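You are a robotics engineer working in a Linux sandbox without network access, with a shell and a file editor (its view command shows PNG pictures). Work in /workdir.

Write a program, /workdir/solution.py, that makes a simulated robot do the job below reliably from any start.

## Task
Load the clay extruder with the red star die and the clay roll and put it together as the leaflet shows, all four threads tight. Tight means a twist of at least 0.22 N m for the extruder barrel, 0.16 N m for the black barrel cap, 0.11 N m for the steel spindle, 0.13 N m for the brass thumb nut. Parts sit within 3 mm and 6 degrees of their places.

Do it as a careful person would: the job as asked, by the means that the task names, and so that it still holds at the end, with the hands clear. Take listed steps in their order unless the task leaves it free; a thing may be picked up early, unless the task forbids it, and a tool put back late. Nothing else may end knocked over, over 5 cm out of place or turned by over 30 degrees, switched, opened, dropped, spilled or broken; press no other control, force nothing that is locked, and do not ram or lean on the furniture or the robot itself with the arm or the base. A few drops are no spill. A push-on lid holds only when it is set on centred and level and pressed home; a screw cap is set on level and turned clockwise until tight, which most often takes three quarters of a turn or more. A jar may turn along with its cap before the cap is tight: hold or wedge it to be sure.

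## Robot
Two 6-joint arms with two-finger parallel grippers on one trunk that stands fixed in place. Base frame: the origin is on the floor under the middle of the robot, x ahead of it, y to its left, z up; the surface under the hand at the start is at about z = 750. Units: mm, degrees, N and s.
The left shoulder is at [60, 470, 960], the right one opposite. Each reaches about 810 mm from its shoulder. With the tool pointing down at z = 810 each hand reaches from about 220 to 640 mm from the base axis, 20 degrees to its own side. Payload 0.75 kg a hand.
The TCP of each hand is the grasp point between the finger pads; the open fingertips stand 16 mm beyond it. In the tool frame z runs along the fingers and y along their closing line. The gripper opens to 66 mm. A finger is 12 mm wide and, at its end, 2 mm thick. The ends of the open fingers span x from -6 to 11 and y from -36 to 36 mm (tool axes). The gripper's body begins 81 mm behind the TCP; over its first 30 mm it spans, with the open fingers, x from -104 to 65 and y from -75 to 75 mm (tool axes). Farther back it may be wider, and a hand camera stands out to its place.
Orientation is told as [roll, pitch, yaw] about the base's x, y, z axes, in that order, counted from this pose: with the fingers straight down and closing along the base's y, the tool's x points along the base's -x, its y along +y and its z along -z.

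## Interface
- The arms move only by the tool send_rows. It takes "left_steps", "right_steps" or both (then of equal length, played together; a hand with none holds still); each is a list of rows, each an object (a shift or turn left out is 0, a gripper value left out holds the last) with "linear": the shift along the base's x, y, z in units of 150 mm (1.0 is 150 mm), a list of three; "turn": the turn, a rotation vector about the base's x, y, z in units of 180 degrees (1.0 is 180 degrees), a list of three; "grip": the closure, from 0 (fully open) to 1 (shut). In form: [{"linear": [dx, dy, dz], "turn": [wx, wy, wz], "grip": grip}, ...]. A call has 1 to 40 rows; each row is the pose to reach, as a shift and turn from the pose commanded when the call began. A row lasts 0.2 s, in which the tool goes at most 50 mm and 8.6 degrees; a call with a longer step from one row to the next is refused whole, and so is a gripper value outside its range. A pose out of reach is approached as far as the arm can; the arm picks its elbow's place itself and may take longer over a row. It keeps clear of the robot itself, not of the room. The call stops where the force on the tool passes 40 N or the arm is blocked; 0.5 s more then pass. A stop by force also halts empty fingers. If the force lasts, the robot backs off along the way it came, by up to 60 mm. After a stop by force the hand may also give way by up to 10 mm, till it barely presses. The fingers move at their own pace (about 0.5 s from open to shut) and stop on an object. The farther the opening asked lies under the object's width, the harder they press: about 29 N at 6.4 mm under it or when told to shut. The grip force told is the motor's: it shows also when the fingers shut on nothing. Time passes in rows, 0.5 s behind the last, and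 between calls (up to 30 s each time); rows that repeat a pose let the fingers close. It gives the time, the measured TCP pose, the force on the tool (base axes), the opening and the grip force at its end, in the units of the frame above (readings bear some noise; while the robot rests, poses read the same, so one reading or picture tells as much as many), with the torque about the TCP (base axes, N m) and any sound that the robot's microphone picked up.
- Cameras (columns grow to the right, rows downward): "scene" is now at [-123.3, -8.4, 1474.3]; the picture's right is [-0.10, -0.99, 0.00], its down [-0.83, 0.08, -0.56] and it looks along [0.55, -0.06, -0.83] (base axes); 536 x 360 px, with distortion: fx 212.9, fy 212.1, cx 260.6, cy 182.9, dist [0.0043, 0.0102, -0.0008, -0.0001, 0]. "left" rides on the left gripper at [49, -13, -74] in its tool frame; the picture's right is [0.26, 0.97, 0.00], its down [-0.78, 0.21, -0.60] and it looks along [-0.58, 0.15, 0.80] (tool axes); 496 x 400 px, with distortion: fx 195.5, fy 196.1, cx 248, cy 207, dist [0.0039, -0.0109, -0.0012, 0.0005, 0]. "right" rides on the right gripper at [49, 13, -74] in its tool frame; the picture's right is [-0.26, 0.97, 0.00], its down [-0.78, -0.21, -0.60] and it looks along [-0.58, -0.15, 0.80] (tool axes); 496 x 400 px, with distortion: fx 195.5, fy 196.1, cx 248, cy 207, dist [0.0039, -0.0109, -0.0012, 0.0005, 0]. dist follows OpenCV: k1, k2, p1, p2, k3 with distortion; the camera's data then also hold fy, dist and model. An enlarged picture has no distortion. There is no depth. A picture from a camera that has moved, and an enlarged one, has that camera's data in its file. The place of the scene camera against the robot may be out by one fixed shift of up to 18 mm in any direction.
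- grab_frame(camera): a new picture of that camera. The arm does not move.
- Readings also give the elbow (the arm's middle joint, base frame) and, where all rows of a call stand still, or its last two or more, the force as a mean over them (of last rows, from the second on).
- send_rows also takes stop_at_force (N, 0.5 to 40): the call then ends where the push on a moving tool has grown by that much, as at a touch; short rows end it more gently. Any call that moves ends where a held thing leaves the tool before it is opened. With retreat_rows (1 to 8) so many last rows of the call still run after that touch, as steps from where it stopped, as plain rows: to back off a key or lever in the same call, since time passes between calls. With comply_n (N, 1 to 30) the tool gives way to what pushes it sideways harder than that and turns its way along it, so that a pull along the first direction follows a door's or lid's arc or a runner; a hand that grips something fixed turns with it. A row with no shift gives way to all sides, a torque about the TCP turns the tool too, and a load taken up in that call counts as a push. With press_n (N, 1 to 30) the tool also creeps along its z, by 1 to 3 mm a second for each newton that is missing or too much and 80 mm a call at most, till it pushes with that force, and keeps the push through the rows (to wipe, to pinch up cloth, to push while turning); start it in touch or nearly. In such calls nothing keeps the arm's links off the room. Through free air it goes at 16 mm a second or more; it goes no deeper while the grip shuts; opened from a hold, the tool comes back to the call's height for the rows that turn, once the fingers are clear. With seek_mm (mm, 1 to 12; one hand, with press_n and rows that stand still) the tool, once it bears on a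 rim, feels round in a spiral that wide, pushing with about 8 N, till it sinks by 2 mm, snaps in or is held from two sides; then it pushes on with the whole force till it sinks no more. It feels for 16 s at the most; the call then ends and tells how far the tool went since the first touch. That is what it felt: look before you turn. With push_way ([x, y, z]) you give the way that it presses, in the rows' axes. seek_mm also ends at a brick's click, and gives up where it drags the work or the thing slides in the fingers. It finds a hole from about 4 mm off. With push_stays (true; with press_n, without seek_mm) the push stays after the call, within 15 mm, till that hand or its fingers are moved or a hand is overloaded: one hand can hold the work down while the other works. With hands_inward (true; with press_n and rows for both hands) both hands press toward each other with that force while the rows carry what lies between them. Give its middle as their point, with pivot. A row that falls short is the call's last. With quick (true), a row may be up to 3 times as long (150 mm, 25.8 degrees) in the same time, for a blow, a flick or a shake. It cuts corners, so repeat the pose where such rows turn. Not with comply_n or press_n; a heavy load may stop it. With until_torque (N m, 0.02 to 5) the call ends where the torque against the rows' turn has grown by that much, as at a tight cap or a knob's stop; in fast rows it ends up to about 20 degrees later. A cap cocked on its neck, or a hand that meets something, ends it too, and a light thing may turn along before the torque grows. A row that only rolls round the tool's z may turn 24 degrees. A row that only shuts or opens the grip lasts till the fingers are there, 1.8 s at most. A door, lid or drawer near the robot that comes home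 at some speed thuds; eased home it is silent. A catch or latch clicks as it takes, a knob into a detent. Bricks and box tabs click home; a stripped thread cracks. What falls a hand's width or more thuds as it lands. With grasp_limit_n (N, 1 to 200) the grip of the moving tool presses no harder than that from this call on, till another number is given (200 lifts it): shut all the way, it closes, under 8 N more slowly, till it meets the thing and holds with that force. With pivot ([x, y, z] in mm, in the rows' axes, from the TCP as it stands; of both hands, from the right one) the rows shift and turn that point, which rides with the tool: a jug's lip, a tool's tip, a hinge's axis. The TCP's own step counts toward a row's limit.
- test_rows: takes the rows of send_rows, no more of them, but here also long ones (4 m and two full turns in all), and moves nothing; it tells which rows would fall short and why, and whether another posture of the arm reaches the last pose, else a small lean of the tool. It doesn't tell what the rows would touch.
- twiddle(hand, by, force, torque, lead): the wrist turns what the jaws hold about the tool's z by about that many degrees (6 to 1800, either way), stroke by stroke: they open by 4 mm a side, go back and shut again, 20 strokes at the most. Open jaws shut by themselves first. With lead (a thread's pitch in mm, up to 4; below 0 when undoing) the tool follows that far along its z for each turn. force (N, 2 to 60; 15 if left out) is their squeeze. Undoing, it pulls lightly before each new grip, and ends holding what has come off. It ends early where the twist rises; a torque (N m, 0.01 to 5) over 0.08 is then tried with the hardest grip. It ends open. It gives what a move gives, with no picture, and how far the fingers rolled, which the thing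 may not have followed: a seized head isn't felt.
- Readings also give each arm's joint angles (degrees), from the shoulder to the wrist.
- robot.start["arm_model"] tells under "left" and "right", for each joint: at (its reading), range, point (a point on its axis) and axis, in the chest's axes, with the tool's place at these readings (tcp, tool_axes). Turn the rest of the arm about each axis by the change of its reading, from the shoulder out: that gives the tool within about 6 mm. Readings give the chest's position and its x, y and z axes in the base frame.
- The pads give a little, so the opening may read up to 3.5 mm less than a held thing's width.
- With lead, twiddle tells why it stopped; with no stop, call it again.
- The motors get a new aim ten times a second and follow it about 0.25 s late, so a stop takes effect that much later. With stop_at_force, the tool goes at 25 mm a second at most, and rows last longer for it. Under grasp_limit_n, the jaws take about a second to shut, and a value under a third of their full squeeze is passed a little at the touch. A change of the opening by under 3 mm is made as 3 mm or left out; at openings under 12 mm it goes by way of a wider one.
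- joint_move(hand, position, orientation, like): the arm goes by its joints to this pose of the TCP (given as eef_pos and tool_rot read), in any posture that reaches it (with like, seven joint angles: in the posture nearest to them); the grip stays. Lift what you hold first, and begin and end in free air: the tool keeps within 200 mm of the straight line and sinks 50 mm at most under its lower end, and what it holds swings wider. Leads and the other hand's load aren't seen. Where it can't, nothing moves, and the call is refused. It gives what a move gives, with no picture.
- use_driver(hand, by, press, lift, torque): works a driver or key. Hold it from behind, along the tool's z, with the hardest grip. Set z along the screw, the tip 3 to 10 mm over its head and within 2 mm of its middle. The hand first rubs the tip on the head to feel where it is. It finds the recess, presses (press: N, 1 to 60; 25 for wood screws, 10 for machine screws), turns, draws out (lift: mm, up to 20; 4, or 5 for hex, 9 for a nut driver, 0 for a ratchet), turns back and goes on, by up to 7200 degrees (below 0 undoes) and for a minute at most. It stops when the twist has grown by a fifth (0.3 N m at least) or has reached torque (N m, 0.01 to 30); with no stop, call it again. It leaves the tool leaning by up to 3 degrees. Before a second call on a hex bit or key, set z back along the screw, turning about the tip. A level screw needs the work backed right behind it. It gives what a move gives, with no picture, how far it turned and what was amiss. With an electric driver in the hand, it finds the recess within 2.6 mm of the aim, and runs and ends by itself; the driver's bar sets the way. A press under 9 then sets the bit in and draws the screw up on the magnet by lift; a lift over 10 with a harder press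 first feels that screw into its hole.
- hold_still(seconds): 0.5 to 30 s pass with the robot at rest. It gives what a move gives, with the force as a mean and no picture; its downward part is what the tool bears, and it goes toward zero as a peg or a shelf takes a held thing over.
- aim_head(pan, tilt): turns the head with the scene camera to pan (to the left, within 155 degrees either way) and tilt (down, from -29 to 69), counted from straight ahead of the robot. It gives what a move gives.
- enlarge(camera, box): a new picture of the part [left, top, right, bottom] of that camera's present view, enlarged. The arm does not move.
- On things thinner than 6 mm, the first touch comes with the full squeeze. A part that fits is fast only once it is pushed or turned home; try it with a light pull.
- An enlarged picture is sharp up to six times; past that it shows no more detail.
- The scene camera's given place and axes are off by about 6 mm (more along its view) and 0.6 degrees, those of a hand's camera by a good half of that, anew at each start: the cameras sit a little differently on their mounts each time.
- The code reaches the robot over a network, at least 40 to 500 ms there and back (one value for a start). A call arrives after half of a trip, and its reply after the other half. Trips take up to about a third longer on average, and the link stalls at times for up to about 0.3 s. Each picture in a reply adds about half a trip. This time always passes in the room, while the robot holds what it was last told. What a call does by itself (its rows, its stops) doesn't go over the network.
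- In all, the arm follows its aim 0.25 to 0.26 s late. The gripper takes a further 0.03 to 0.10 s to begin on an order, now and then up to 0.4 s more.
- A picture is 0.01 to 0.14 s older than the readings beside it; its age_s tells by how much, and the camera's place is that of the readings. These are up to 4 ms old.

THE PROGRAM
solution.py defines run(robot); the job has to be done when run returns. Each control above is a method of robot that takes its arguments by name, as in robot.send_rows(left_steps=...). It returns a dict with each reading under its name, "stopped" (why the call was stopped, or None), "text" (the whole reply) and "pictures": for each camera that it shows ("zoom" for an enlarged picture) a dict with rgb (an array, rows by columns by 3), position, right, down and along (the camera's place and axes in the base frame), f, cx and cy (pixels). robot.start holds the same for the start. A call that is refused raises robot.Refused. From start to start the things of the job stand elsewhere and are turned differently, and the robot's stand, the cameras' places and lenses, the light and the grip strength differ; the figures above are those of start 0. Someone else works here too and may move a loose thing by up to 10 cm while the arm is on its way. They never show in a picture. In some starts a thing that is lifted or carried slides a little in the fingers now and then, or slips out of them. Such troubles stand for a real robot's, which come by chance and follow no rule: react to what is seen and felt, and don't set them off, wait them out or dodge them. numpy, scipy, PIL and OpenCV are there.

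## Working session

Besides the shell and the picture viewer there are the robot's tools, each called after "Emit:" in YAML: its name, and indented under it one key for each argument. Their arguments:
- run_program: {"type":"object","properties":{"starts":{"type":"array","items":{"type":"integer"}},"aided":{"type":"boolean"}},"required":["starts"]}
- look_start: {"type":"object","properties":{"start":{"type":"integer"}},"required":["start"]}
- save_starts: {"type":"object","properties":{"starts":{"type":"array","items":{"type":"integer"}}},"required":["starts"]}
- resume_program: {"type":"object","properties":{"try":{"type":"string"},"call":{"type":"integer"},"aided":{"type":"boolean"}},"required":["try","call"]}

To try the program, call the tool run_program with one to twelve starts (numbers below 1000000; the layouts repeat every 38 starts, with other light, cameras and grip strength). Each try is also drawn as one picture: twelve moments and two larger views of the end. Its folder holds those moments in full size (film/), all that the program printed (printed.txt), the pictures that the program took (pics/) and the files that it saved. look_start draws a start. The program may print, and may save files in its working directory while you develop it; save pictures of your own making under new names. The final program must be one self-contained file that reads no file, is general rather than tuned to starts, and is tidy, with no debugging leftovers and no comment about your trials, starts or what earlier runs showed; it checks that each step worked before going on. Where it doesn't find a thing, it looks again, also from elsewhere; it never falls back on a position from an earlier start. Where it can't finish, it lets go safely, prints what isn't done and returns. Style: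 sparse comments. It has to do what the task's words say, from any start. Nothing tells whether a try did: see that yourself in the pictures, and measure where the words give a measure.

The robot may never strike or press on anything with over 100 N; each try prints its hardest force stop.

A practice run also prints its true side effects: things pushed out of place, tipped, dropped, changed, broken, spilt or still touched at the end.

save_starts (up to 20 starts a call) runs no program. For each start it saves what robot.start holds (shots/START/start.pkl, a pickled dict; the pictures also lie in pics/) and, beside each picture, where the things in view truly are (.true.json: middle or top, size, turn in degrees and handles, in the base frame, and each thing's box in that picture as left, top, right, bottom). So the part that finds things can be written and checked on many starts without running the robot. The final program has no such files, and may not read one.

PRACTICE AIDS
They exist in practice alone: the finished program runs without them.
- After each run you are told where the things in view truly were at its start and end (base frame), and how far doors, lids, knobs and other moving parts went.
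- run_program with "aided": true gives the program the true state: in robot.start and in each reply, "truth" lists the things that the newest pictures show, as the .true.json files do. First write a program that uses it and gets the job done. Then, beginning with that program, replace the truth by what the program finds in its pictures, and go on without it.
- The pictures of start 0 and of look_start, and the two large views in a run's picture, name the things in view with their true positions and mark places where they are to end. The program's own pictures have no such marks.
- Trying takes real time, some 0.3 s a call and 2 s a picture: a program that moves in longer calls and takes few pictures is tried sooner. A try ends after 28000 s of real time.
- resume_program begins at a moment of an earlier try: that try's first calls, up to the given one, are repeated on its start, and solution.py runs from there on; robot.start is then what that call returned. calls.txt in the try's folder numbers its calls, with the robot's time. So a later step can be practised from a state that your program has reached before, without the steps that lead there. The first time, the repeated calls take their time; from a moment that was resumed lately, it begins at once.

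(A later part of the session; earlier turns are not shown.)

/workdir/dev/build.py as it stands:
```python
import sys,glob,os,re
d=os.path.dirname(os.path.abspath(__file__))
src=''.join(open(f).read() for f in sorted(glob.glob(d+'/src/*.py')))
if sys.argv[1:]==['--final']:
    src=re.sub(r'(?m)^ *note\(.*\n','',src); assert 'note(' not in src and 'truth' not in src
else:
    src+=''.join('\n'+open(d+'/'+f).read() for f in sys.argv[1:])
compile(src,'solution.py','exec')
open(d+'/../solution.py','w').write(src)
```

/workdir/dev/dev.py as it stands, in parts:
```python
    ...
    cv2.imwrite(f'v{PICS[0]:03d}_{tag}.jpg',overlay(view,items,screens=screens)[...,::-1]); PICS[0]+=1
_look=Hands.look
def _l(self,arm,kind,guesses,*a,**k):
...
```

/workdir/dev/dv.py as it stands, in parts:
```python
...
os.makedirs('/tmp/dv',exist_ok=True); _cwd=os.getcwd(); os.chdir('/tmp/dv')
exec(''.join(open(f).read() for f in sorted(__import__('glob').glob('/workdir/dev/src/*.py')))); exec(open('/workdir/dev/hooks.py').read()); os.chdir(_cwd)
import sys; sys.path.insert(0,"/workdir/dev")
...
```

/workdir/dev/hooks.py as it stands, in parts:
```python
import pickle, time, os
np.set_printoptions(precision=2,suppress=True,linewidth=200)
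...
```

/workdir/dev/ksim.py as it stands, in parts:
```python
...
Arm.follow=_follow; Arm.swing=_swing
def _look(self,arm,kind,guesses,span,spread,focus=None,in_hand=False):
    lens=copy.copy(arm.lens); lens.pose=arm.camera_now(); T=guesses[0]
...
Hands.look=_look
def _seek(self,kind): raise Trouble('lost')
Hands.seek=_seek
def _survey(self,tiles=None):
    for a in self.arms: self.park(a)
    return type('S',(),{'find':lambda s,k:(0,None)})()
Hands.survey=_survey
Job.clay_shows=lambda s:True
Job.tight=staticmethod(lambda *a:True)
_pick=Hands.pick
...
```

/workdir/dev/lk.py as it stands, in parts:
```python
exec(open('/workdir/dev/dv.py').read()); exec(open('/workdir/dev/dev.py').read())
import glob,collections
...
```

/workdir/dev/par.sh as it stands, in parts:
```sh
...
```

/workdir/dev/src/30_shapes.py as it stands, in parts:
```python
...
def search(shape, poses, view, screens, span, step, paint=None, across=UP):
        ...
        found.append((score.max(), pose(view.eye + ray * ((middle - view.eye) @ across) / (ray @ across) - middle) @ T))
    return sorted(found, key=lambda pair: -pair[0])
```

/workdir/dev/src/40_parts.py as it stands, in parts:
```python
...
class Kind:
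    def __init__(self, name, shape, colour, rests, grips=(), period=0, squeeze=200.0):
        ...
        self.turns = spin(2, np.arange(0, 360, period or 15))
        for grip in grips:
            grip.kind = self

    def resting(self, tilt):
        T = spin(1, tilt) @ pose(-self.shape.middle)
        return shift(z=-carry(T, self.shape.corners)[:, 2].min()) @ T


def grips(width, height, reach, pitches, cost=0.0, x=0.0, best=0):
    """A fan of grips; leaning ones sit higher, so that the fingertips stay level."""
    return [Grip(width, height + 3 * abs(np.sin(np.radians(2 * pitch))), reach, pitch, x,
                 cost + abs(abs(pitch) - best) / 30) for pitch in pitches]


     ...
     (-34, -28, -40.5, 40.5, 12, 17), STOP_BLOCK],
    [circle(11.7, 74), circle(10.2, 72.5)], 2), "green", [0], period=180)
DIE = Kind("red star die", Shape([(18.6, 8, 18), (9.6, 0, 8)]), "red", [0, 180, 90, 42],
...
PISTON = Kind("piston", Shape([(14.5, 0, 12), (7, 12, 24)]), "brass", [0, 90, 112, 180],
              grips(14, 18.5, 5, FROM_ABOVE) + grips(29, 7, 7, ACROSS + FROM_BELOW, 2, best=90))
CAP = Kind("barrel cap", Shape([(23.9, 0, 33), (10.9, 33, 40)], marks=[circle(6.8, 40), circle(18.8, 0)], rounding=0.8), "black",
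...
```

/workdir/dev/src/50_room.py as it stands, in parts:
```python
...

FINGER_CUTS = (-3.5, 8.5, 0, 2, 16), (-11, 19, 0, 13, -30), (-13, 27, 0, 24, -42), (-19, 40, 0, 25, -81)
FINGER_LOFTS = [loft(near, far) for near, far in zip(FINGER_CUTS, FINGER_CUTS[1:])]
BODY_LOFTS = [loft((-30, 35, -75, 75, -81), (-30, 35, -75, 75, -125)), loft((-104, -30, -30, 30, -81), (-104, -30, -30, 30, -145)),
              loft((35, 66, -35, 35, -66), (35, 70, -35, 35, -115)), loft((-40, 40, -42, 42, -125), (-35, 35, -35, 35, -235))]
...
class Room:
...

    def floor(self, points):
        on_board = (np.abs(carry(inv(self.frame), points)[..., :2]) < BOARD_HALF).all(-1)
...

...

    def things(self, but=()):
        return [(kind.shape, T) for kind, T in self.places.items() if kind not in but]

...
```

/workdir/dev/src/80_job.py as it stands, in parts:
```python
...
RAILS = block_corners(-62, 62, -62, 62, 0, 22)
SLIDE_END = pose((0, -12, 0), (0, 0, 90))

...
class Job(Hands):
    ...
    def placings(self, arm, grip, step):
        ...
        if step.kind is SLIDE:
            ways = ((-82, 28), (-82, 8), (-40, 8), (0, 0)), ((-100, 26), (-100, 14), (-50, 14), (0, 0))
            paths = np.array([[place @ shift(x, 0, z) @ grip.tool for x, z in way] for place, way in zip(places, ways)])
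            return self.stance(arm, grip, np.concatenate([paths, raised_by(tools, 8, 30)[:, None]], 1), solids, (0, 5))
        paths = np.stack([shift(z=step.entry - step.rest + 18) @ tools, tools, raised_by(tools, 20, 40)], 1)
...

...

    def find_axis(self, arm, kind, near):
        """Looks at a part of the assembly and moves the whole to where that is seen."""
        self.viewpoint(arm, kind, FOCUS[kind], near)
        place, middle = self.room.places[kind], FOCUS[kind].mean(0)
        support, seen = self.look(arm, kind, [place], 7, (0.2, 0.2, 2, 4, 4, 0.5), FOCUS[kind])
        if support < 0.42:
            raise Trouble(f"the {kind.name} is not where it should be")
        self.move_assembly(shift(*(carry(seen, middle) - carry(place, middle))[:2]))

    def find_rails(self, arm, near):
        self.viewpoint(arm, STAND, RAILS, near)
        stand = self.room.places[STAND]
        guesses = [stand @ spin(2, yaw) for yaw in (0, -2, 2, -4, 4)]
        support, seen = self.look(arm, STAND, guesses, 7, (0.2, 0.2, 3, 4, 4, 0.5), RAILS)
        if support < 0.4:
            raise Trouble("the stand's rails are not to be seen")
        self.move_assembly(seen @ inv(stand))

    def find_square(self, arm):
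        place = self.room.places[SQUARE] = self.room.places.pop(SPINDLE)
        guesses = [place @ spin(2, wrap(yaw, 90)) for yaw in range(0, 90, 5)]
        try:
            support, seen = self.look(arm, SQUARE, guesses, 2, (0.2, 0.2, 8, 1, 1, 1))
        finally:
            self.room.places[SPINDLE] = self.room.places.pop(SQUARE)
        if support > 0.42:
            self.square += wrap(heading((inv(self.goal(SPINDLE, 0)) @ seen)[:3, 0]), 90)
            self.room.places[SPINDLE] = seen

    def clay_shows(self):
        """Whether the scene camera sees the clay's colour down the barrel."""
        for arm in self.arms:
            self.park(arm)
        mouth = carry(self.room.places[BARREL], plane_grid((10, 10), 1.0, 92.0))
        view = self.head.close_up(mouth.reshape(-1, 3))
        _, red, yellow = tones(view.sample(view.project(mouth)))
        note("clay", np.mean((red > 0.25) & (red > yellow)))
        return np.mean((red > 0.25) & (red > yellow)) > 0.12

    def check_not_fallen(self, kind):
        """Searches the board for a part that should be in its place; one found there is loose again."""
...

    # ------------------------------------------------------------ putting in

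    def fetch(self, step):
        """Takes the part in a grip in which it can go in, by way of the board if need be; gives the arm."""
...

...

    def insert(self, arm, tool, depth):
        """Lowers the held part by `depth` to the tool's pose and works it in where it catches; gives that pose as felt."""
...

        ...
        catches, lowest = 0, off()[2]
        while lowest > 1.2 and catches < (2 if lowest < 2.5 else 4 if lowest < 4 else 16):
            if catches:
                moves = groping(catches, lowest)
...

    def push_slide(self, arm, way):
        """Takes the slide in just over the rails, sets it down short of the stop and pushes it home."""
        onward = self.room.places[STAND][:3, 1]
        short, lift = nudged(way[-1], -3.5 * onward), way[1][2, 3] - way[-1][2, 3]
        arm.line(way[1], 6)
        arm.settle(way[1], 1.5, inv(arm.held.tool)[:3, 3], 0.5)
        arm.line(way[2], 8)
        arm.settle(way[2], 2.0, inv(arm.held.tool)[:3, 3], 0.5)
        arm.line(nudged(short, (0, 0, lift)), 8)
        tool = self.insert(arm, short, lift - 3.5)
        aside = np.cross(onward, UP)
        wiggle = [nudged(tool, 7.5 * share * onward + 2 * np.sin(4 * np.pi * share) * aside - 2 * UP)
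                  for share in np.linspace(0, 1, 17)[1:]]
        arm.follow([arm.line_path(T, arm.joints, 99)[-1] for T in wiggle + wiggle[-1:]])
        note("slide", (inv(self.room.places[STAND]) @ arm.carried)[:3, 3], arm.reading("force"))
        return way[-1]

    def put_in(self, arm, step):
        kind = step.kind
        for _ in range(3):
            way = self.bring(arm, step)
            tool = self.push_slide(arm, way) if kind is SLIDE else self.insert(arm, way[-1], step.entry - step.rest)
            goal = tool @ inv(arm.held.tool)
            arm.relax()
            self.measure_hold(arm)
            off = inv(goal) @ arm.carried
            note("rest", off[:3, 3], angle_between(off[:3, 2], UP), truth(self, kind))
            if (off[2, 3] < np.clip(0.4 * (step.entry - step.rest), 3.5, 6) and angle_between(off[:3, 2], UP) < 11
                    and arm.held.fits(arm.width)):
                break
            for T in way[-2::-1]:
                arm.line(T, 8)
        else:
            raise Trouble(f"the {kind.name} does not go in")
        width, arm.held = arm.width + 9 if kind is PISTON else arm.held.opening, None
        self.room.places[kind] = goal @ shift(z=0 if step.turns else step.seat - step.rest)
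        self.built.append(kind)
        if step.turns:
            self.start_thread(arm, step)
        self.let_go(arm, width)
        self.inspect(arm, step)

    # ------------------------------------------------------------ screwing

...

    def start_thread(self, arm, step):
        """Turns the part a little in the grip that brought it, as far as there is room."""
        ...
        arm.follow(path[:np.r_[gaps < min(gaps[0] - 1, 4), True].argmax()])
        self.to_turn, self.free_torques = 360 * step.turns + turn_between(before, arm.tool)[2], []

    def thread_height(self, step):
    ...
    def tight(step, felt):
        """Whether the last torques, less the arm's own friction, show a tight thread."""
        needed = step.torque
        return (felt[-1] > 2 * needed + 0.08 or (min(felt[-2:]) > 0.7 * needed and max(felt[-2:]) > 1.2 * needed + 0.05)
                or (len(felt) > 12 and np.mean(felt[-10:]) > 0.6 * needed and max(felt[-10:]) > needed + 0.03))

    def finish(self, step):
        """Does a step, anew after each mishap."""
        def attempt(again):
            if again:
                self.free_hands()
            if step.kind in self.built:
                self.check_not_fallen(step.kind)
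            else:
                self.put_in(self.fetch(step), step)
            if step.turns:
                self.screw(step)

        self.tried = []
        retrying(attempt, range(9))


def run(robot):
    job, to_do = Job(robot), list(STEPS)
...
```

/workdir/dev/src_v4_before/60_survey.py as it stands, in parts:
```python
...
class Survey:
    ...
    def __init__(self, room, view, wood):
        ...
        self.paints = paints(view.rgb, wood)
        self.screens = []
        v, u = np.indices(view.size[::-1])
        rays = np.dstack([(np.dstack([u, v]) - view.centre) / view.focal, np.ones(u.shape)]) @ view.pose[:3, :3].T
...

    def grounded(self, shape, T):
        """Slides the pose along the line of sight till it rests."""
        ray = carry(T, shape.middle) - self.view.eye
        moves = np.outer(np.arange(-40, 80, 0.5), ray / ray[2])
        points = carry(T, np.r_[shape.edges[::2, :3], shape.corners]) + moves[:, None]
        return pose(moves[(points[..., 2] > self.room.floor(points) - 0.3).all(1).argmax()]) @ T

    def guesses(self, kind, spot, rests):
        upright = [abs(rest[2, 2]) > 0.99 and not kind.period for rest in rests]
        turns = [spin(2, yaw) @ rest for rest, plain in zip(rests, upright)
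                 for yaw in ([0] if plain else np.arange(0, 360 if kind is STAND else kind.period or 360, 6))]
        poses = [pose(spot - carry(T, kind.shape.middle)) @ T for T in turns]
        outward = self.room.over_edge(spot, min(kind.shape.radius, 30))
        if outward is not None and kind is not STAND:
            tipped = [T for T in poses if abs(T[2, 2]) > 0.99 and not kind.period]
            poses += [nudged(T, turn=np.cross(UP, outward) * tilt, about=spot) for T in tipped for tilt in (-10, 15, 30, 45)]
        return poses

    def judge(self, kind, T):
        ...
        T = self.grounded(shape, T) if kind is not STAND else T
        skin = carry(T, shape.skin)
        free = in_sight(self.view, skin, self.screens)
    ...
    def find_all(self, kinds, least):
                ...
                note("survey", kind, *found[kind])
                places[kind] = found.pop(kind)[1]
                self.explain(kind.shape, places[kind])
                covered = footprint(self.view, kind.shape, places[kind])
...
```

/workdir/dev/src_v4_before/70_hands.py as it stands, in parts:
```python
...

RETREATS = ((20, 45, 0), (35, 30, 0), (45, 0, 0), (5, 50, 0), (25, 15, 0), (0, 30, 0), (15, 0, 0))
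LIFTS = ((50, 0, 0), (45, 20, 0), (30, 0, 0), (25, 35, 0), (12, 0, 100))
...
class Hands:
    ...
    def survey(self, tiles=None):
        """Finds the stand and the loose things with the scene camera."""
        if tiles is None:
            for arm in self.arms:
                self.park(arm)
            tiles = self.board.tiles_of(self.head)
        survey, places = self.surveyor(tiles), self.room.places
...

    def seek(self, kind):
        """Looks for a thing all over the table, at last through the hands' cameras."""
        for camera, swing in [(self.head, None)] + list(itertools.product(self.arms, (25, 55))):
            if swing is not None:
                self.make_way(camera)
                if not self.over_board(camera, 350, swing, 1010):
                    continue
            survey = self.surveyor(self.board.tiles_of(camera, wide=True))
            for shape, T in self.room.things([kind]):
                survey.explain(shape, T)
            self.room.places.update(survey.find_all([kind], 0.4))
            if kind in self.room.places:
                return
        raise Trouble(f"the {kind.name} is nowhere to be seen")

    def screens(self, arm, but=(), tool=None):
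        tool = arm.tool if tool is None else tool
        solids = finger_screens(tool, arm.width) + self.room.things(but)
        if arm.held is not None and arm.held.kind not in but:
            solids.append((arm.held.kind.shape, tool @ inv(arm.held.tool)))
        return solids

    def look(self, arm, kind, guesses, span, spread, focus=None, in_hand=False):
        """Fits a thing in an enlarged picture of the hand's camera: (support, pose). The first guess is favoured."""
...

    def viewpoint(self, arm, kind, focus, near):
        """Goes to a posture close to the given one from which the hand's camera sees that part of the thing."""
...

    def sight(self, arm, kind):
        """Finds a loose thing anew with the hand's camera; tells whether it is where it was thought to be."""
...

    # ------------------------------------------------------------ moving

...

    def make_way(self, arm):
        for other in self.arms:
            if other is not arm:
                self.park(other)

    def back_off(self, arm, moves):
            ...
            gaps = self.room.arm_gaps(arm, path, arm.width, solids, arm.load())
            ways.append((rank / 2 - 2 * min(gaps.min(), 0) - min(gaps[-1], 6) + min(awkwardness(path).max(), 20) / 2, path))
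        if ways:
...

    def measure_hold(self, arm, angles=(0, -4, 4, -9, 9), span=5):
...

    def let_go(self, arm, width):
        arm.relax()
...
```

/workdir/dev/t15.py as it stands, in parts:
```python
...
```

```bash
cd /workdir/dev; cat > /tmp/e.py <<'E'
exec(open('/workdir/dev/ed.py').read())
edit('30_shapes.py',
("""    return sorted(found, key=lambda pair: -pair[0])
""","""    return sorted(found, key=lambda pair: -pair[0])


class Look:
    \"\"\"A picture and the solids that hide things in it. Poses are sought square to `across` and fitted along the axes.\"\"\"

    def __init__(self, view, screens, across=UP, axes=np.eye(3)):
        self.view, self.screens, self.across, self.axes = view, screens, across, axes

    def fit(self, shape, T, spread, reaches=(2.5, 1.5, 0.8, 0.45)):
        return fit_shape(shape, T, self.view, self.screens, spread, reaches, self.axes)

    def find(self, shape, guesses, span, spread):
        \"\"\"(support, pose) of the best fit within span of a guess; the first guess is favoured.\"\"\"
        found = search(shape, guesses, self.view, self.screens, span, 0.6, across=self.across)

        def merit(fit):
            moved = norm(carry(fit[1], shape.middle) - carry(guesses[0], shape.middle))
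            return fit[0] - min(0.008 * (moved + norm(turn_between(guesses[0], fit[1]))), 0.1)

        return max([self.fit(shape, T, spread) for T in [T for _, T in found[:4]] + [guesses[0]]], key=merit)
"""))
edit('40_parts.py',
("""              grips(14, 18.5, 5, FROM_ABOVE) + grips(29""","""              grips(14, 19, 5, (0, -15, 15, 28)) + grips(14, 19.5, 5, LEANING, x=2.5)
              + grips(29"""),
("""        for grip in grips:
            grip.kind = self
""","""        for grip in grips:
            grip.kind = self

    def lyings(self, spot, rests):
        \"\"\"Poses with the middle at that spot, turned every way.\"\"\"
        turns = [spin(2, yaw) @ rest for rest in rests for yaw in (
            [0] if self.upright(rest) else np.arange(0, self.period or 360, 6))]
        return [pose(spot - carry(T, self.shape.middle)) @ T for T in turns]

    def upright(self, T):
        \"\"\"Whether this is a round thing that stands on an end.\"\"\"
        return abs(T[2, 2]) > 0.99 and not self.period
"""),
("""circle(10.2, 72.5)], 2), "green", [0], period=180)""","""circle(10.2, 72.5)], 2), "green", [0], period=360)"""))
edit('50_room.py',
("loft((-104, -30, -30, 30, -81), (-104, -30, -30, 30, -145))","loft((-106, -30, -32, 32, -81), (-114, -30, -34, 34, -155))"),
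(("    def floor(self","    def things("),'''    def terraces(self):
        """The raised flats on which things can lie, each the pose of its top and its half sizes."""
        stand = [(self.places[STAND] @ shift(z=12), (77, 57))] if STAND in self.places else []
        return [(self.frame, BOARD_HALF)] + stand

    def clearance(self, shape, T, moves=np.zeros((1, 3))):
        """How high a thing hovers after each of the moves."""
        points = carry(T, np.r_[shape.edges[::2, :3], shape.corners]) + moves[:, None]
        floor = np.full(points.shape[:2], TABLE_Z)
        for top, half in self.terraces():
            floor[(np.abs(carry(inv(top), points)[..., :2]) < half).all(-1)] = top[2, 3]
        return (points[..., 2] - floor).min(1)

    def over_edge(self, point, within):
        """The way down from a terrace, if its edge is that near."""
        for top, half in self.terraces():
            local = carry(inv(top), point)[:2]
            beyond = np.abs(local) - half
            axis = beyond.argmax()
            if abs(beyond[axis]) < within:
                return np.sign(local[axis]) * top[:3, axis]
        return None

    def tipped(self, poses, spot, within, tilts):
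        """These poses tipped over an edge near the spot."""
        outward = self.over_edge(spot, within)
        if outward is None:
            return []
        return [nudged(T, turn=np.cross(UP, outward) * tilt, about=spot) for T in poses for tilt in tilts]

'''))
edit('60_survey.py',
("""        self.screens = []
""","""        self.screens, self.scores = [], {}
"""),
(("    def grounded(self","        skin = carry(T, shape.skin)"),'''    def grounded(self, shape, T):
        """Slides the pose along the line of sight till it rests."""
        ray = carry(T, shape.middle) - self.view.eye
        moves = np.outer(np.arange(-40, 80, 0.5), ray / ray[2])
        return pose(moves[(self.room.clearance(shape, T, moves) > -0.3).argmax()]) @ T

    def guesses(self, kind, spot, rests):
        poses = kind.lyings(spot, rests)
        return poses + self.room.tipped(filter(kind.upright, poses), spot, min(kind.shape.radius, 30), (-10, 15, 30, 45))

    def judge(self, kind, T):
        """Refines a guess; gives how well the picture bears it out, and the pose."""
        shape, loose = kind.shape, kind is not STAND
        tilt = 8 if loose and self.room.over_edge(carry(T, shape.middle), shape.radius / 1.5) is not None else 0.2
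        T = self.grounded(shape, T) if loose else shift(z=BOARD_Z - T[2, 3]) @ T
        support, T = fit_shape(shape, T, self.view, self.screens, (tilt, tilt, 6, 5, 5, 0.3), (4, 2.5, 1.6))
        T = self.grounded(shape, T) if loose else T
'''),
("""                places[kind] = found.pop(kind)[1]
""","""                self.scores[kind], places[kind] = found.pop(kind)
"""))
edit('70_hands.py',
("(0, 30, 0), (15, 0, 0))","(10, 20, 50), (5, 0, 70), (0, 30, 0), (15, 0, 0))"),
("- min(gaps[-1], 6) +","- 0.8 * min(gaps[-1], 12) +"),
(("    def seek(self","    def screens("),'''    def seek(self, kind):
        """Looks for a thing all over the table and on the stand, at last through the hands' cameras."""
        best = (0.0, None)
        for camera, swing in [(self.head, None)] + list(itertools.product(self.arms, (25, 55))):
            if best[0] > 0.6:
                break
            if swing is not None:
                self.make_way(camera)
                if not self.over_board(camera, 350, swing, 1010):
                    continue
            survey = self.surveyor(self.board.tiles_of(camera, wide=True))
            survey.screens.append((STAND.shape, self.room.places[STAND]))
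            for shape, T in self.room.things([kind, STAND]):
                survey.explain(shape, T)
            best = max(best, survey.find(kind), key=first)
            note("seek", kind, best[0])
        if best[0] < 0.35:
            raise Trouble(f"the {kind.name} is nowhere to be seen")
        self.room.places[kind] = best[1]

'''),
(("    def look(self","    def viewpoint("),'''    def look(self, camera, kind, places, span, focus=None):
        """An enlarged picture that takes in a thing, or a part of it, within span of these places."""
        points = np.concatenate([carry(T, kind.shape.corners if focus is None else focus) for T in places])
        points = np.concatenate([points + span * way for way in np.r_[np.eye(3), -np.eye(3)[:2]]])
        if camera is self.head:
            return Look(camera.close_up(points) or camera.wide(), self.room.things([kind]))
        camera.rest()
        view, screens = camera.close_up(points) or camera.wide(), self.screens(camera, [kind])
        if camera.held is not None and camera.held.kind is kind:
            return Look(view, screens, view.pose[:3, 2], camera.tool[:3, :3])
        return Look(view, screens)

'''),
(("    def sight(self","    # ------------------------------------------------------------ moving"),'''    def refit(self, look, kind, place):
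        """(support, pose) of a thing thought to lie there; where it fits badly, other ways of lying are tried."""
        shape, middle = kind.shape, carry(place, kind.shape.middle)
        flat = self.room.over_edge(middle, shape.radius + 5) is None and kind is not self.perched
        tilt = 0.3 if flat and abs(place[2, 2]) > 0.99 else 5
        guesses = [nudged(place, turn=(0, 0, yaw), about=middle) for yaw in (0, -3, 3, -6, 6, -10, 10)]
        best = look.find(shape, guesses[:1] if kind.upright(place) else guesses, 12, (tilt, tilt, 4, 5, 5, 0.8 if flat else 3))
        if best[0] > 0.85 or kind is self.perched:
            return best
        guesses = kind.lyings(middle, kind.rests)
        guesses += self.room.tipped(guesses, middle, shape.radius + 5, (-9, 8, 16, 25, 35, 46))
        guesses = [shift(z=-self.room.clearance(shape, T)[0]) @ T for T in guesses]
        support, seen = look.find(shape, guesses, 15, (5, 5, 5, 5, 5, 1 if flat else 2))
        return max(best, (support - 0.1, seen), key=first)

    def sight(self, arm, kind):
        """Finds a loose thing anew with the hand's camera; tells whether it is where it was thought to be."""
        place, middle, rival = self.room.places.pop(kind), kind.shape.middle, LOOKALIKES.get(kind)
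        look = self.look(arm, kind, [place], 14)
        support, seen = self.refit(look, kind, place)
        if rival is not None and rival not in self.built:
            rival_support, rival_seen = self.refit(look, rival, place)
            if rival_support > max(support + 0.04, 0.6):
                if rival in self.room.places:
                    self.room.places[kind] = self.room.places[rival]
                self.room.places[rival] = rival_seen
                raise Trouble(f"that is the {rival.name}, not the {kind.name}")
        if support < 0.5:
            self.perched = None
            raise Trouble(f"the {kind.name} is not where it was")
        self.room.places[kind] = seen
        return norm(carry(seen, middle) - carry(place, middle)) < 8 and angle_between(seen[:3, 2], place[:3, 2]) < 5

'''),
(("    def measure_hold(","    def let_go("),'''    def measure_hold(self, arm):
        """Sees how the thing sits in the fingers; tells whether it could."""
        kind, best = arm.held.kind, (0.0, None)
        for angles, span, doubt in (((0, -4, 4, -9, 9), 5, 0.0), (range(-60, 61, 5), 14, 0.1)):
            if best[0] < 0.8:
                tool = arm.tool
                guesses = [nudged(arm.carried, turn=tool[:3, 1] * angle, about=tool[:3, 3]) for angle in angles]
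                support, place = self.look(arm, kind, guesses, span).find(kind.shape, guesses, span, (2.5, 5, 2.5, 2.5, 1.2, 2.5))
                best = max(best, (support - doubt, arm.held.measured(arm.tool, place)), key=first)
        if best[0] > 0.52:
            arm.held = best[1]
        return best[0] > 0.52

    def check_hold(self, arm):
        arm.rest()
        if not (arm.held.fits(arm.width) and self.measure_hold(arm)):
            raise Trouble(f"the {arm.held.kind.name} is not in the fingers as it should be")

'''),
("for yaw in range(0, kind.period or 360, 30) if kind.period or abs(rest[2, 2]) < 0.99 else [0]:","for yaw in [0] if kind.upright(rest) else range(0, kind.period or 360, 30):"),
("""        if tiles is None:
            for arm in self.arms:
                self.park(arm)
""","""        if tiles is None:
            self.make_way(self.head)
"""),
("""    def make_way(self, arm):
        for other in self.arms:
            if other is not arm:
                self.park(other)
""","""    def make_way(self, camera):
        for arm in self.arms:
            if arm is not camera:
                self.park(arm)
"""))
edit('80_job.py',
("SLIDE_END = pose((0, -12, 0), (0, 0, 90))","""SLIDE_END = pose((0, -15, 0), (0, 0, 90))
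SLIDE_WAYS = (((-80, 28), (-80, 8), (-45, 8), (-12, 8), (0, 0)), ((-98, 28), (-98, 15), (-45, 15), (7, 15), (0, 0)))"""),
("""            ways = ((-82, 28), (-82, 8), (-40, 8), (0, 0)), ((-100, 26), (-100, 14), (-50, 14), (0, 0))
            paths = np.array([[place @ shift(x, 0, z) @ grip.tool for x, z in way] for place, way in zip(places, ways)])
""","""            paths = np.array([[place @ shift(x, 0, z) @ grip.tool for x, z in way] for place, way in zip(places, SLIDE_WAYS)])
"""),
(("    def find_axis(","    # ------------------------------------------------------------ putting in"),'''    def find_axis(self, arm, kind, near):
        """Looks at a part of the assembly and moves the whole to where that is seen."""
        self.viewpoint(arm, kind, FOCUS[kind], near)
        place, middle = self.room.places[kind], FOCUS[kind].mean(0)
        support, seen = self.look(arm, kind, [place], 7, FOCUS[kind]).find(kind.shape, [place], 7, (0.2, 0.2, 2, 4, 4, 0.5))
        if support < 0.45:
            raise Trouble(f"the {kind.name} is not where it should be")
        self.move_assembly(shift(*(carry(seen, middle) - carry(place, middle))[:2]))

    def find_rails(self, arm, near):
        """Fits the stand's foot, and makes sure at which end of the rails the stop is."""
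        self.viewpoint(arm, STAND, RAILS, near)
        stand = self.room.places[STAND]
        look = self.look(arm, STAND, [stand], 9, RAILS)
        support, seen = look.find(STAND.shape, [stand @ spin(2, yaw) for yaw in (0, -2, 2, -4, 4)], 7, (0.2, 0.2, 3, 4, 4, 0.5))
        if support < 0.45:
            raise Trouble("the stand's rails are not to be seen")
        self.move_assembly(seen @ inv(stand))
        ahead, behind = (look.fit(STOP, seen @ spin(2, turn), (0.1, 0.1, 0.2, 0.5, 0.5, 0.3), (1.5, 0.8, 0.4))[0] or 0.55
                         for turn in (0, 180))
        note("stop", ahead, behind)
        if behind > ahead + 0.1:
            self.room.places[STAND] = seen @ spin(2, 180)
            raise Trouble("the stand faces the other way")

    def find_square(self, arm):
        """Sees how the spindle's square is turned."""
        look = self.look(arm, SPINDLE, [self.room.places[SPINDLE]], 2, SQUARE.corners)
        _, place = look.fit(SPINDLE.shape, self.room.places[SPINDLE], (0.2, 0.2, 0.2, 1, 1, 1), (1.5, 0.8, 0.45))
        support, seen = max((look.fit(SQUARE, place @ spin(2, yaw), (0.1, 0.1, 8, 0.6, 0.6, 0.6), (1, 0.6, 0.4, 0.25, 0.25))
                             for yaw in range(0, 90, 6)), key=first)
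        note("square", support, wrap(heading((inv(self.goal(SPINDLE, 0)) @ seen)[:3, 0]), 90), heading(seen[:3, 0]), truth(self, SPINDLE))
        if support > 0.6:
            self.square += wrap(heading((inv(self.goal(SPINDLE, 0)) @ seen)[:3, 0]), 90)

    def seen_in_place(self, step):
        """(support, pose) of a part on the assembly by the scene camera; clay and piston are told by their colour."""
        kind, goal = step.kind, self.goal(step.kind, step.seat)
        if step.kind in (CLAY, PISTON):
            view = self.look(self.head, BARREL, [self.room.places[BARREL]], 0).view
            _, red, yellow = tones(view.sample(view.project(carry(self.room.places[BARREL], plane_grid((9, 9), 1.0, 92.0)))))
            note("mouth", np.percentile(red, [10, 50, 90]), np.percentile(yellow, [10, 50, 90]))
            return np.mean((red > 0.25) & (red > yellow) if kind is CLAY else (yellow > 0.25) & (yellow > red)), goal
        if kind is SLIDE:
            guesses = [goal @ spin(2, yaw) for yaw in (0, -3, 3)]
            return self.look(self.head, kind, guesses, 20).find(kind.shape, guesses, 15, (0.5, 0.5, 3, 4, 4, 0.5))
        goal = self.room.places[kind] if kind in self.built else goal
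        turns = range(0, kind.period or 1, 5)
        guesses = [goal @ pose((0, 0, z), (0, 0, yaw)) for z in (0, -2, 2, 4, 6, 8, 10, 12) for yaw in turns]
        return self.look(self.head, kind, guesses, 5).find(kind.shape, guesses, 1.5, (0.5, 0.5, 3, 0.7, 0.7, 2))

    def check_not_fallen(self, kind, survey):
        """Searches the board for a part that should be in its place; one found there is loose again."""
        score, place = survey.find(kind)
        note("fallen?", kind, score)
        if score > 0.6:
            self.built.remove(kind)
            self.room.places[kind] = place
            raise Trouble(f"the {kind.name} did not stay in its place")

    def inspect(self, step):
        """Checks that a part which the hand has left is in its place."""
        kind, survey = step.kind, self.survey()
        support, seen = self.seen_in_place(step)
        off = (inv(self.goal(kind, step.seat)) @ seen)[:3, 3]
        note("inspect", kind, support, off, truth(self, kind))
        if support < 0.55:
            self.check_not_fallen(kind, survey)
            print(f"The {kind.name} was put in, but can be made out neither in its place nor anywhere else.")
        elif kind is HANDLE and off[2] > 6.5 or kind is SLIDE and norm(off) > 2.6:
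            self.built.remove(kind)
            self.room.places[kind], self.perched = seen, kind
            raise Trouble(f"the {kind.name} is not seated")

    def take_stock(self, step):
        """After a mishap the part may have fallen off its place, or into it."""
        kind, survey = step.kind, self.survey()
        if kind in self.built:
            self.check_not_fallen(kind, survey)
        elif kind is not self.perched and survey.scores.get(kind, 0.0) < 0.6:
            support, seen = self.seen_in_place(step)
            note("in place?", kind, support)
            if support > 0.7:
                self.count_in(step, seen if kind is HANDLE else self.goal(kind, step.seat))

    def count_in(self, step, place):
        self.built.append(step.kind)
        self.room.places[step.kind] = place @ shift(z=step.seat - (inv(self.room.places[STAND]) @ place)[2, 3])
        self.to_turn, self.free_torques = 360.0 * step.turns, []

'''),
(("    def fetch(","    def insert("),'''    def placing(self, arm, grip, step):
        stance = self.placings(arm, grip, step)
        if stance is None:
            raise Trouble(f"the {step.kind.name} cannot be put in place as it is held")
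        return stance

    def fetch(self, step):
        """Takes the part in a grip in which it can go in, by way of the board if need be; gives the arm."""
        kind = step.kind
        for _ in range(4):
            score = self.survey().scores.get(kind, 0.0)
            if kind is not self.perched and score < (0.55 if len(self.tried) > 1 else 0.3):
                self.seek(kind)
            taking, down = self.plan(step)
            self.tried.append((taking.arm, taking.grip))
            if down is None and kind is SLIDE:
                self.make_way(taking.arm)
                self.find_rails(taking.arm, self.placing(taking.arm, taking.grip, step).joints[0])
            self.pick(taking)
            if down is None:
                return taking.arm
            self.put_down(down)
        raise Trouble(f"no good grip on the {kind.name} was found")

    def bring(self, arm, step):
        """Takes the held part to just before its place; gives the tool's poses on the way in."""
        if step.kind is not SLIDE:
            self.find_axis(arm, step.host, self.placing(arm, arm.held, step).joints[0])
        if step.kind is HANDLE:
            self.find_square(arm)
        stance = self.placing(arm, arm.held, step)
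        note("placing", stance.cost, stance.joints[1])
        self.go(arm, stance.joints[0])
        self.check_hold(arm)
        return stance.tools[:-1] @ inv(stance.grip.tool) @ arm.held.tool

'''),
("""        while lowest > 1.2 and catches < (2 if lowest < 2.5 else 4 if lowest < 4 else 16):
""","""        inside = 4 if arm.held.kind is HANDLE else max(depth - 5, 4)
        while lowest > 1.2 and catches < (2 if lowest < 2.5 else 4 if lowest < inside else 14):
"""),
(("    def push_slide(","    # ------------------------------------------------------------ screwing"),'''    def push_slide(self, arm, way):
        """Takes the slide in just over the rails, sets it down short of the stop and pushes till it goes no farther."""
        onward, foot = self.room.places[STAND][:3, 1], inv(arm.held.tool)[:3, 3]
        for T in way[1:3]:
            arm.line(T, 7)
            arm.settle(T, 1.8, foot, 0.5)
        arm.line(way[3], 8)
        lift = way[3][2, 3] - way[4][2, 3]
        tool = self.insert(arm, nudged(way[3], -lift * UP), lift - 3.5)
        aside, reached = np.cross(onward, UP), 0.0
        for pushed in range(0, 30, 4):
            wiggle = [nudged(tool, (pushed + 4 * share) * onward + 1.5 * np.sin(2 * np.pi * share) * aside - 2 * UP)
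                      for share in np.linspace(0, 1, 9)[1:]]
            arm.follow([arm.line_path(T, arm.joints, 99)[-1] for T in wiggle + wiggle[-1:]])
            before, reached = reached, (arm.tool - tool)[:3, 3] @ onward
            note("slide", pushed + 4, reached, (inv(self.room.places[STAND]) @ arm.carried)[:3, 3], arm.reading("force"), truth(self, SLIDE))
            if reached < min(before + 1.5, pushed - 0.5):
                break
        return way[-1]

    def is_in(self, arm, step, goal):
        """Whether the part in the fingers has gone far enough to be let go."""
        self.measure_hold(arm)
        off = inv(goal) @ arm.carried
        tilt = angle_between(off[:3, 2], UP)
        note("rest", off[:3, 3], tilt, truth(self, step.kind))
        if step.kind is SLIDE and (tilt > 5 or abs(off[0, 3]) > 10):
            return False
        return off[2, 3] < np.clip(0.4 * (step.entry - step.rest), 3.5, 6) and tilt < 11 and arm.held.fits(arm.width)

    def put_in(self, arm, step):
        kind = step.kind
        for _ in range(3):
            way = self.bring(arm, step)
            tool = self.push_slide(arm, way) if kind is SLIDE else self.insert(arm, way[-1], step.entry - step.rest)
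            goal = tool @ inv(arm.held.tool)
            arm.relax()
            if self.is_in(arm, step, goal):
                break
            for T in way[-2::-1]:
                arm.line(T, 8)
        else:
            raise Trouble(f"the {kind.name} does not go in")
        width, arm.held = arm.width + 9 if kind is PISTON else arm.held.opening, None
        self.count_in(step, goal)
        if step.turns:
            self.room.places[kind] = goal
            self.start_thread(arm)
        self.let_go(arm, width)

'''),
("    def start_thread(self, arm, step):","    def start_thread(self, arm):"),
("        self.to_turn, self.free_torques = 360 * step.turns + turn_between(before, arm.tool)[2], []\n","        self.to_turn += turn_between(before, arm.tool)[2]\n"),
(("        needed = step.torque","def run("),'''        needed = step.torque
        return (felt[-1] > 2 * needed + 0.15 or (len(felt) > 5 and np.mean(felt[-4:]) > needed + 0.04)
                or (len(felt) > 12 and np.mean(felt[-10:]) > 0.6 * needed and max(felt[-10:]) > needed + 0.03))

    def finish(self, step):
        """Does a step, anew after each mishap."""
        def attempt(again):
            if again:
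                self.free_hands()
                self.take_stock(step)
            if step.kind not in self.built:
                self.put_in(self.fetch(step), step)
            if step.turns:
                self.screw(step)
            self.inspect(step)

        self.tried = []
        retrying(attempt, range(9))


'''))
E
python3 /tmp/e.py
python3 - <<'E'
s=open('/workdir/dev/hooks.py').read()
i=s.index('_look=Hands.look'); j=s.index('_Sinit=')
s=s[:i]+'''_look,_find=Hands.look,Look.find
def _l(self,camera,kind,*a,**k):
    L=_look(self,camera,kind,*a,**k); L.kind=kind; L.n=PICS[0]; PICS[0]+=1; L.by=sys._getframe(1).f_code.co_name; L.finds=[]
    v=copy.copy(L.view); L.plain=v
    if L.by in('find_square','seen_in_place'): cv2.imwrite(f'v{L.n:03d}_{kind.name.split()[-1]}.jpg',v.rgb[...,::-1]); dump((v,L.screens,kind,L.by,L.across,L.axes,[],dict(self.room.places)),f'v{L.n:03d}.pkl')
    L.places=dict(self.room.places)
    return L
def _fi(L,shape,guesses,span,spread):
    s,T=_find(L,shape,guesses,span,spread)
    if hasattr(L,'n'):
        kind=next(k for k in (L.kind,*NAMES) if k.shape is shape)
        note('look',f'v{L.n}',kind,round(s,2),*(['wide'] if len(guesses)>20 else [turn_between(guesses[0],T).round(1)]),(carry(T,shape.middle)-carry(guesses[0],shape.middle)).round(1))
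        L.finds.append((kind,np.array(guesses[:40]),span,spread,s,T))
        best=max(L.finds,key=lambda f:f[4])
        cv2.imwrite(f'v{L.n:03d}_{L.kind.name.split()[-1]}.jpg',overlay(L.view,[(best[0].shape,best[5])],screens=L.screens)[...,::-1])
        dump((L.plain,L.screens,L.kind,L.by,L.across,L.axes,L.finds,L.places),f'v{L.n:03d}.pkl')
    return s,T
Hands.look,Look.find=_l,_fi
'''+s[j:]
s=s.replace('import pickle, time, os','import pickle, time, os, sys')
open('/workdir/dev/hooks.py','w').write(s)
s=open('/workdir/dev/t15.py').read()
s=s.replace("def _f(self,step): _finish","def _f(self,step):\n    note('absent',step.kind,self.seen_in_place(step)[0])\n    _finish")
open('/workdir/dev/t15.py','w').write(s)
s=open('/workdir/dev/ksim.py').read()
i=s.index('def _look('); j=s.index('def _seek')
s=s[:i]+'''class FakeLook:
    def __init__(s,kind,ok): s.kind,s.ok=kind,ok
    def find(s,shape,guesses,*a): return (0.9 if s.ok and shape is s.kind.shape else 0.0),guesses[0]
    def fit(s,shape,T,*a): return 0.0,T
def _look(self,arm,kind,guesses,span,focus=None):
    lens=copy.copy(arm.lens); lens.pose=arm.camera_now(); T=guesses[0]
    e=kind.shape.outline(carry(inv(T),lens.eye))[:,:3]
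    if focus is not None: e=e[((e>=focus.min(0))&(e<=focus.max(0))).all(1)]
    share=in_sight(lens,carry(T,e),self.screens(arm,[kind])).mean() if len(e) else 0
    if share<0.3 and not(kind is PISTON and arm.held): OUT.append(f"<see {kind.name.split()[-1]} {share:.2f}@{sys._getframe(1).f_code.co_name}{sys._getframe(1).f_lineno%100}>")
    return FakeLook(kind,share>0.1)
Hands.look=_look
Job.seen_in_place=lambda s,step:(float(step.kind in s.built),s.goal(step.kind,step.seat))
'''+s[j:]
s=s.replace("{'find':lambda s,k:(0,None)}","{'find':lambda s,k:(0,None),'scores':{k:1 for k in self.room.places}}").replace("Job.clay_shows=lambda s:True\n","")
open('/workdir/dev/ksim.py','w').write(s)
E
python3 build.py hooks.py dev.py t15.py; time Q=1 ./par.sh ksim.py "range(20)" | cut -c1-260
```

```text
         ~~~~~~~~^^^^^^
         ~~~~~~~~^^^^^^
    dry(s)
    dry(s)
    try: h.finish(step)
    try: h.finish(step)
    ~~~^^^
    ~~~^^^
  File "/workdir/dev/ksim.py", line 81, in dry
  File "/workdir/dev/ksim.py", line 81, in dry
  File "/workdir/dev/ksim.py", line 94, in <module>
  File "/workdir/dev/ksim.py", line 94, in <module>
  File "<string>", line 1960, in fetch
  File "<string>", line 1960, in fetch
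  File "<string>", line 2148, in attempt
  File "<string>", line 2148, in attempt
  File "<string>", line 2154, in finish
  File "<string>", line 2154, in finish
  File "<string>", line 27, in retrying
  File "<string>", line 27, in retrying
AttributeError: 'S' object has no attribute 'scores'
AttributeError: 'S' object has no attribute 'scores'
Traceback (most recent call last):
Traceback (most recent call last):Traceback (most recent call last):
  File "<stdin>", line 2, in <module>
ValueError: substring not found

real	0m0.752s
user	0m0.944s
sys	0m0.135s
```

```bash
cd /workdir/dev; grep -n "_look=Hands.look\|_Sinit=" hooks.py dev.py t15.py; wc -l hooks.py dev.py t15.py
```

```text
dev.py:24:_look=Hands.look
dev.py:36:_Sinit=Survey.__init__
  45 hooks.py
  42 dev.py
  13 t15.py
 100 total
```

```bash
cd /workdir/dev; python3 - <<'E'
s=open('/workdir/dev/dev.py').read()
i=s.index('_look=Hands.look'); j=s.index('_Sinit=')
s=s[:i]+'''import sys
_look,_find=Hands.look,Look.find
def _l(self,camera,kind,*a,**k):
    L=_look(self,camera,kind,*a,**k); L.kind=kind; L.n=PICS[0]; PICS[0]+=1; L.by=sys._getframe(1).f_code.co_name; L.finds=[]
    v=copy.copy(L.view); L.plain=v
    if L.by in('find_square','seen_in_place'): cv2.imwrite(f'v{L.n:03d}_{kind.name.split()[-1]}.jpg',v.rgb[...,::-1]); dump((v,L.screens,kind,L.by,L.across,L.axes,[],dict(self.room.places)),f'v{L.n:03d}.pkl')
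    L.places=dict(self.room.places)
    return L
def _fi(L,shape,guesses,span,spread):
    s,T=_find(L,shape,guesses,span,spread)
    if hasattr(L,'n'):
        kind=next(k for k in (L.kind,*NAMES) if k.shape is shape)
        note('look',f'v{L.n}',kind,round(s,2),*(['wide'] if len(guesses)>20 else [turn_between(guesses[0],T).round(1)]),(carry(T,shape.middle)-carry(guesses[0],shape.middle)).round(1))
        L.finds.append((kind,np.array(guesses[:40]),span,spread,s,T))
        best=max(L.finds,key=lambda f:f[4])
        cv2.imwrite(f'v{L.n:03d}_{L.kind.name.split()[-1]}.jpg',overlay(L.view,[(best[0].shape,best[5])],screens=L.screens)[...,::-1])
        dump((L.plain,L.screens,L.kind,L.by,L.across,L.axes,L.finds,L.places),f'v{L.n:03d}.pkl')
    return s,T
Hands.look,Look.find=_l,_fi
'''+s[j:]
open('/workdir/dev/dev.py','w').write(s)
s=open('/workdir/dev/t15.py').read()
s=s.replace("def _f(self,step): _finish","def _f(self,step):\n    note('absent',step.kind,self.seen_in_place(step)[0])\n    _finish")
open('/workdir/dev/t15.py','w').write(s)
s=open('/workdir/dev/ksim.py').read()
i=s.index('def _look('); j=s.index('def _seek')
s=s[:i]+'''class FakeLook:
    def __init__(s,kind,ok): s.kind,s.ok=kind,ok
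    def find(s,shape,guesses,*a): return (0.9 if s.ok and shape is s.kind.shape else 0.0),guesses[0]
    def fit(s,shape,T,*a): return 0.0,T
def _look(self,arm,kind,guesses,span,focus=None):
    lens=copy.copy(arm.lens); lens.pose=arm.camera_now(); T=guesses[0]
    e=kind.shape.outline(carry(inv(T),lens.eye))[:,:3]
    if focus is not None: e=e[((e>=focus.min(0))&(e<=focus.max(0))).all(1)]
    share=in_sight(lens,carry(T,e),self.screens(arm,[kind])).mean() if len(e) else 0
    if share<0.3 and not(kind is PISTON and arm.held): OUT.append(f"<see {kind.name.split()[-1]} {share:.2f}@{sys._getframe(1).f_code.co_name}{sys._getframe(1).f_lineno%100}>")
    return FakeLook(kind,share>0.1)
Hands.look=_look
Job.seen_in_place=lambda s,step:(float(step.kind in s.built),s.goal(step.kind,step.seat))
'''+s[j:]
s=s.replace("{'find':lambda s,k:(0,None)}","{'find':lambda s,k:(0,None),'scores':{k:1 for k in self.room.places}}").replace("Job.clay_shows=lambda s:True\n","")
s=s.replace("Job.tight=","""_push=Job.push_slide
def _ps(s,arm,way):
    f=arm.follow; n=[0]
    def g(path,**k):
        if sys._getframe(1).f_code.co_name!='push_slide': return f(path,**k)
    arm.follow=g
    try: r=_push(s,arm,way)
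    finally: del arm.follow
    arm.line(r); return r
Job.push_slide=_ps
Job.tight=""")
open('/workdir/dev/ksim.py','w').write(s)
E
python3 build.py hooks.py dev.py t15.py; time Q=1 ./par.sh ksim.py "range(20)" | cut -c1-260
```

```text
0 (500,30,y-90) sw66 19s
1 (550,-20,y-90) pis:l-40(8) !the piston cannot be put in place as it is held@put_in/bring pis:r-40(8) !the piston cannot be put in place as it is held@put_in/bring sw75 19s
2 (500,-70,y-90) pis:l-40(8) !the piston cannot be put in place as it is held@put_in/bring sw73 20s
3 (500,130,y-90) sw67 20s
4 (500,30,y-90) sw71 19s
5 (550,30,y-90) sw56 13s
6 (500,30,y-90) sw73 19s
7 (477,-37,y77) sw63 16s
8 (550,80,y-90) sw68 16s
9 (550,80,y-90) sw61 26s
10 (500,-70,y-90) sw68 21s
11 (442,-337,y-169) sw73 44s
12 (550,18,y-74) pis:l-40(8) !the piston cannot be put in place as it is held@put_in/bring pis:l-40(8) !the piston cannot be put in place as it is held@put_in/bring sw80 26s
13 (514,102,y-73) sw78 32s
14 (500,30,y-90) sw66 17s
15 (550,80,y-90) sw63 15s
16 (600,30,y-90) pis:l-40(8) !the piston cannot be put in place as it is held@put_in/bring pis:l-40(9) !the piston cannot be put in place as it is held@put_in/bring spi:r-90(15) <see spindle 0.22@measure_hold70>*2 <see spindle 0.02@measure_hold70> <see spindle
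17 (500,80,y-90) spi:r-90(10) <see spindle 0.22@measure_hold70>*2 <see spindle 0.02@measure_hold70> <see spindle 0.03@measure_hold70> sw69 16s
18 (550,-20,y-90) pis:l-40(8) !the piston cannot be put in place as it is held@put_in/bring pis:l-40(9) !the piston cannot be put in place as it is held@put_in/bring sw72 18s
19 (550,-20,y-90) pis:l-40(8) !the piston cannot be put in place as it is held@put_in/bring pis:l-40(9) !the piston cannot be put in place as it is held@put_in/bring sw68 18s
real	3m39.114s
user	6m50.998s
sys	0m0.210s
```

```bash
cd /workdir/dev; cat > /tmp/p.py <<'E'
exec(open('/workdir/dev/lk.py').read())
ims=[]
for f in ['034_start1/v031','034_start12/v032','034_start2/v025','034_start3/v028','034_start5/v025','034_start11/v029']:
    d=load(f'/workdir/runs/{f}.pkl'); v,sc=d[:2]; sc=[(FINGERS[i],X) if i<2 else (s_,X) for i,(s_,X) in enumerate(sc)]
    v=copy.copy(v); v.rgb=v.rgb.copy()
    for s_,X in sc[:2]:
        m=footprint(v,s_,X); e=m&~erode(m,3); v.rgb[e]=(255,0,0)
    e=PISTON.shape.outline(carry(inv(d[7]),v.eye))[:,:3]
    ims.append((v,[(PISTON.shape,d[7])],sc,f"{f} {in_sight(v,carry(d[7],e),sc).mean():.2f}"))
show(ims,3,0.8)
E
python3 /tmp/p.py
```

```text
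(no output)
```

View /tmp/m1.png

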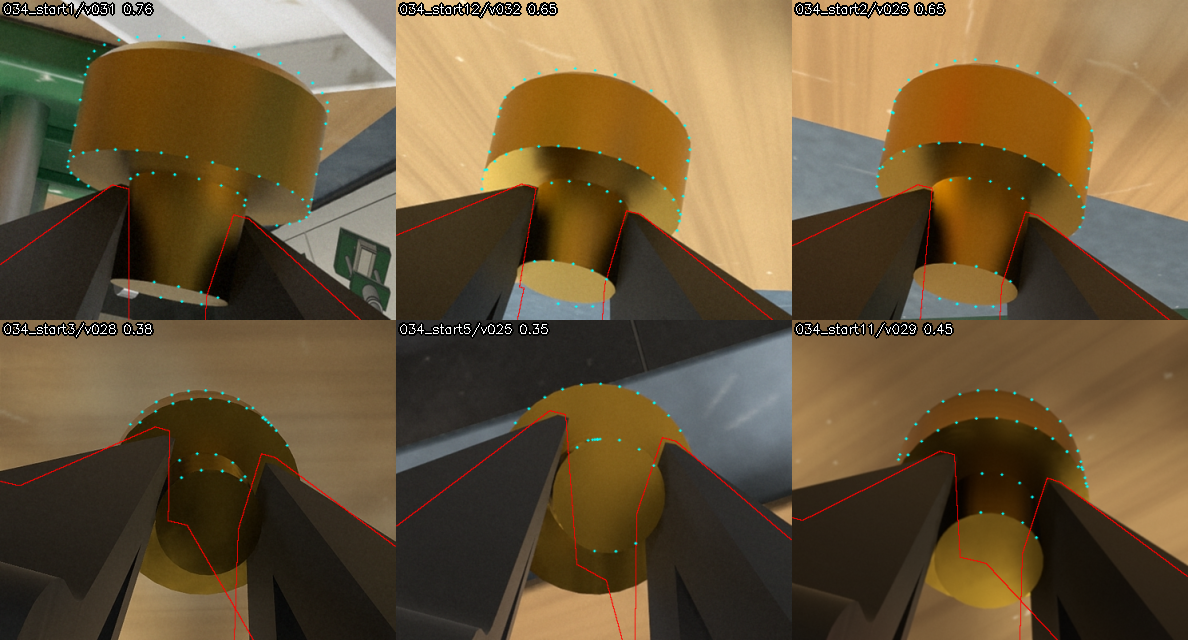

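```bash
cd /workdir/dev; cat > /tmp/e.py <<'E'
exec(open('/workdir/dev/ed.py').read())
edit('50_room.py',("(-11, 19, 0, 13, -30), (-13, 27, 0, 24, -42), (-19, 40, 0, 25, -81)","(-11, 19, 1.5, 13, -30), (-13, 27, 4, 24, -42), (-19, 40, 7, 25, -81)"))
edit('30_shapes.py',
(("        found = search(shape, guesses, self.view",None),'''        found = search(shape, guesses, self.view, self.screens, span, 0.6, across=self.across)
        fits = [self.fit(shape, T, spread) for T in [T for _, T in found[:4]] + [guesses[0]]]
        fits = [(support * min(len(drawn(shape, T, self.view, self.screens)[0]) / 30, 1) ** 0.5, T) for support, T in fits]

        def merit(fit):
            moved = norm(carry(fit[1], shape.middle) - carry(guesses[0], shape.middle))
            return fit[0] - min(0.008 * (moved + norm(turn_between(guesses[0], fit[1]))), 0.1)

        return max(fits, key=merit)
'''))
E
python3 /tmp/e.py; python3 /tmp/p.py; sed -i 's/return FakeLook(kind,share>0.1)/return FakeLook(kind,share>0.1 and len(guesses)<20)/' ksim.py;  Q=1 ./par.sh ksim.py "[1,12,16,17]" | cut -c1-360
```

```text
1 (550,-20,y-90) sw61 12s
12 (550,18,y-74) sw64 17s
16 (600,30,y-90) spi:r-90(15) <see spindle 0.22@measure_hold72>*2 <see spindle 0.02@measure_hold72> <see spindle 0.04@measure_hold72> sw69 16s
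17 (500,80,y-90) spi:r-90(10) <see spindle 0.23@measure_hold72>*2 <see spindle 0.02@measure_hold72> <see spindle 0.06@measure_hold72> sw69 17s
```

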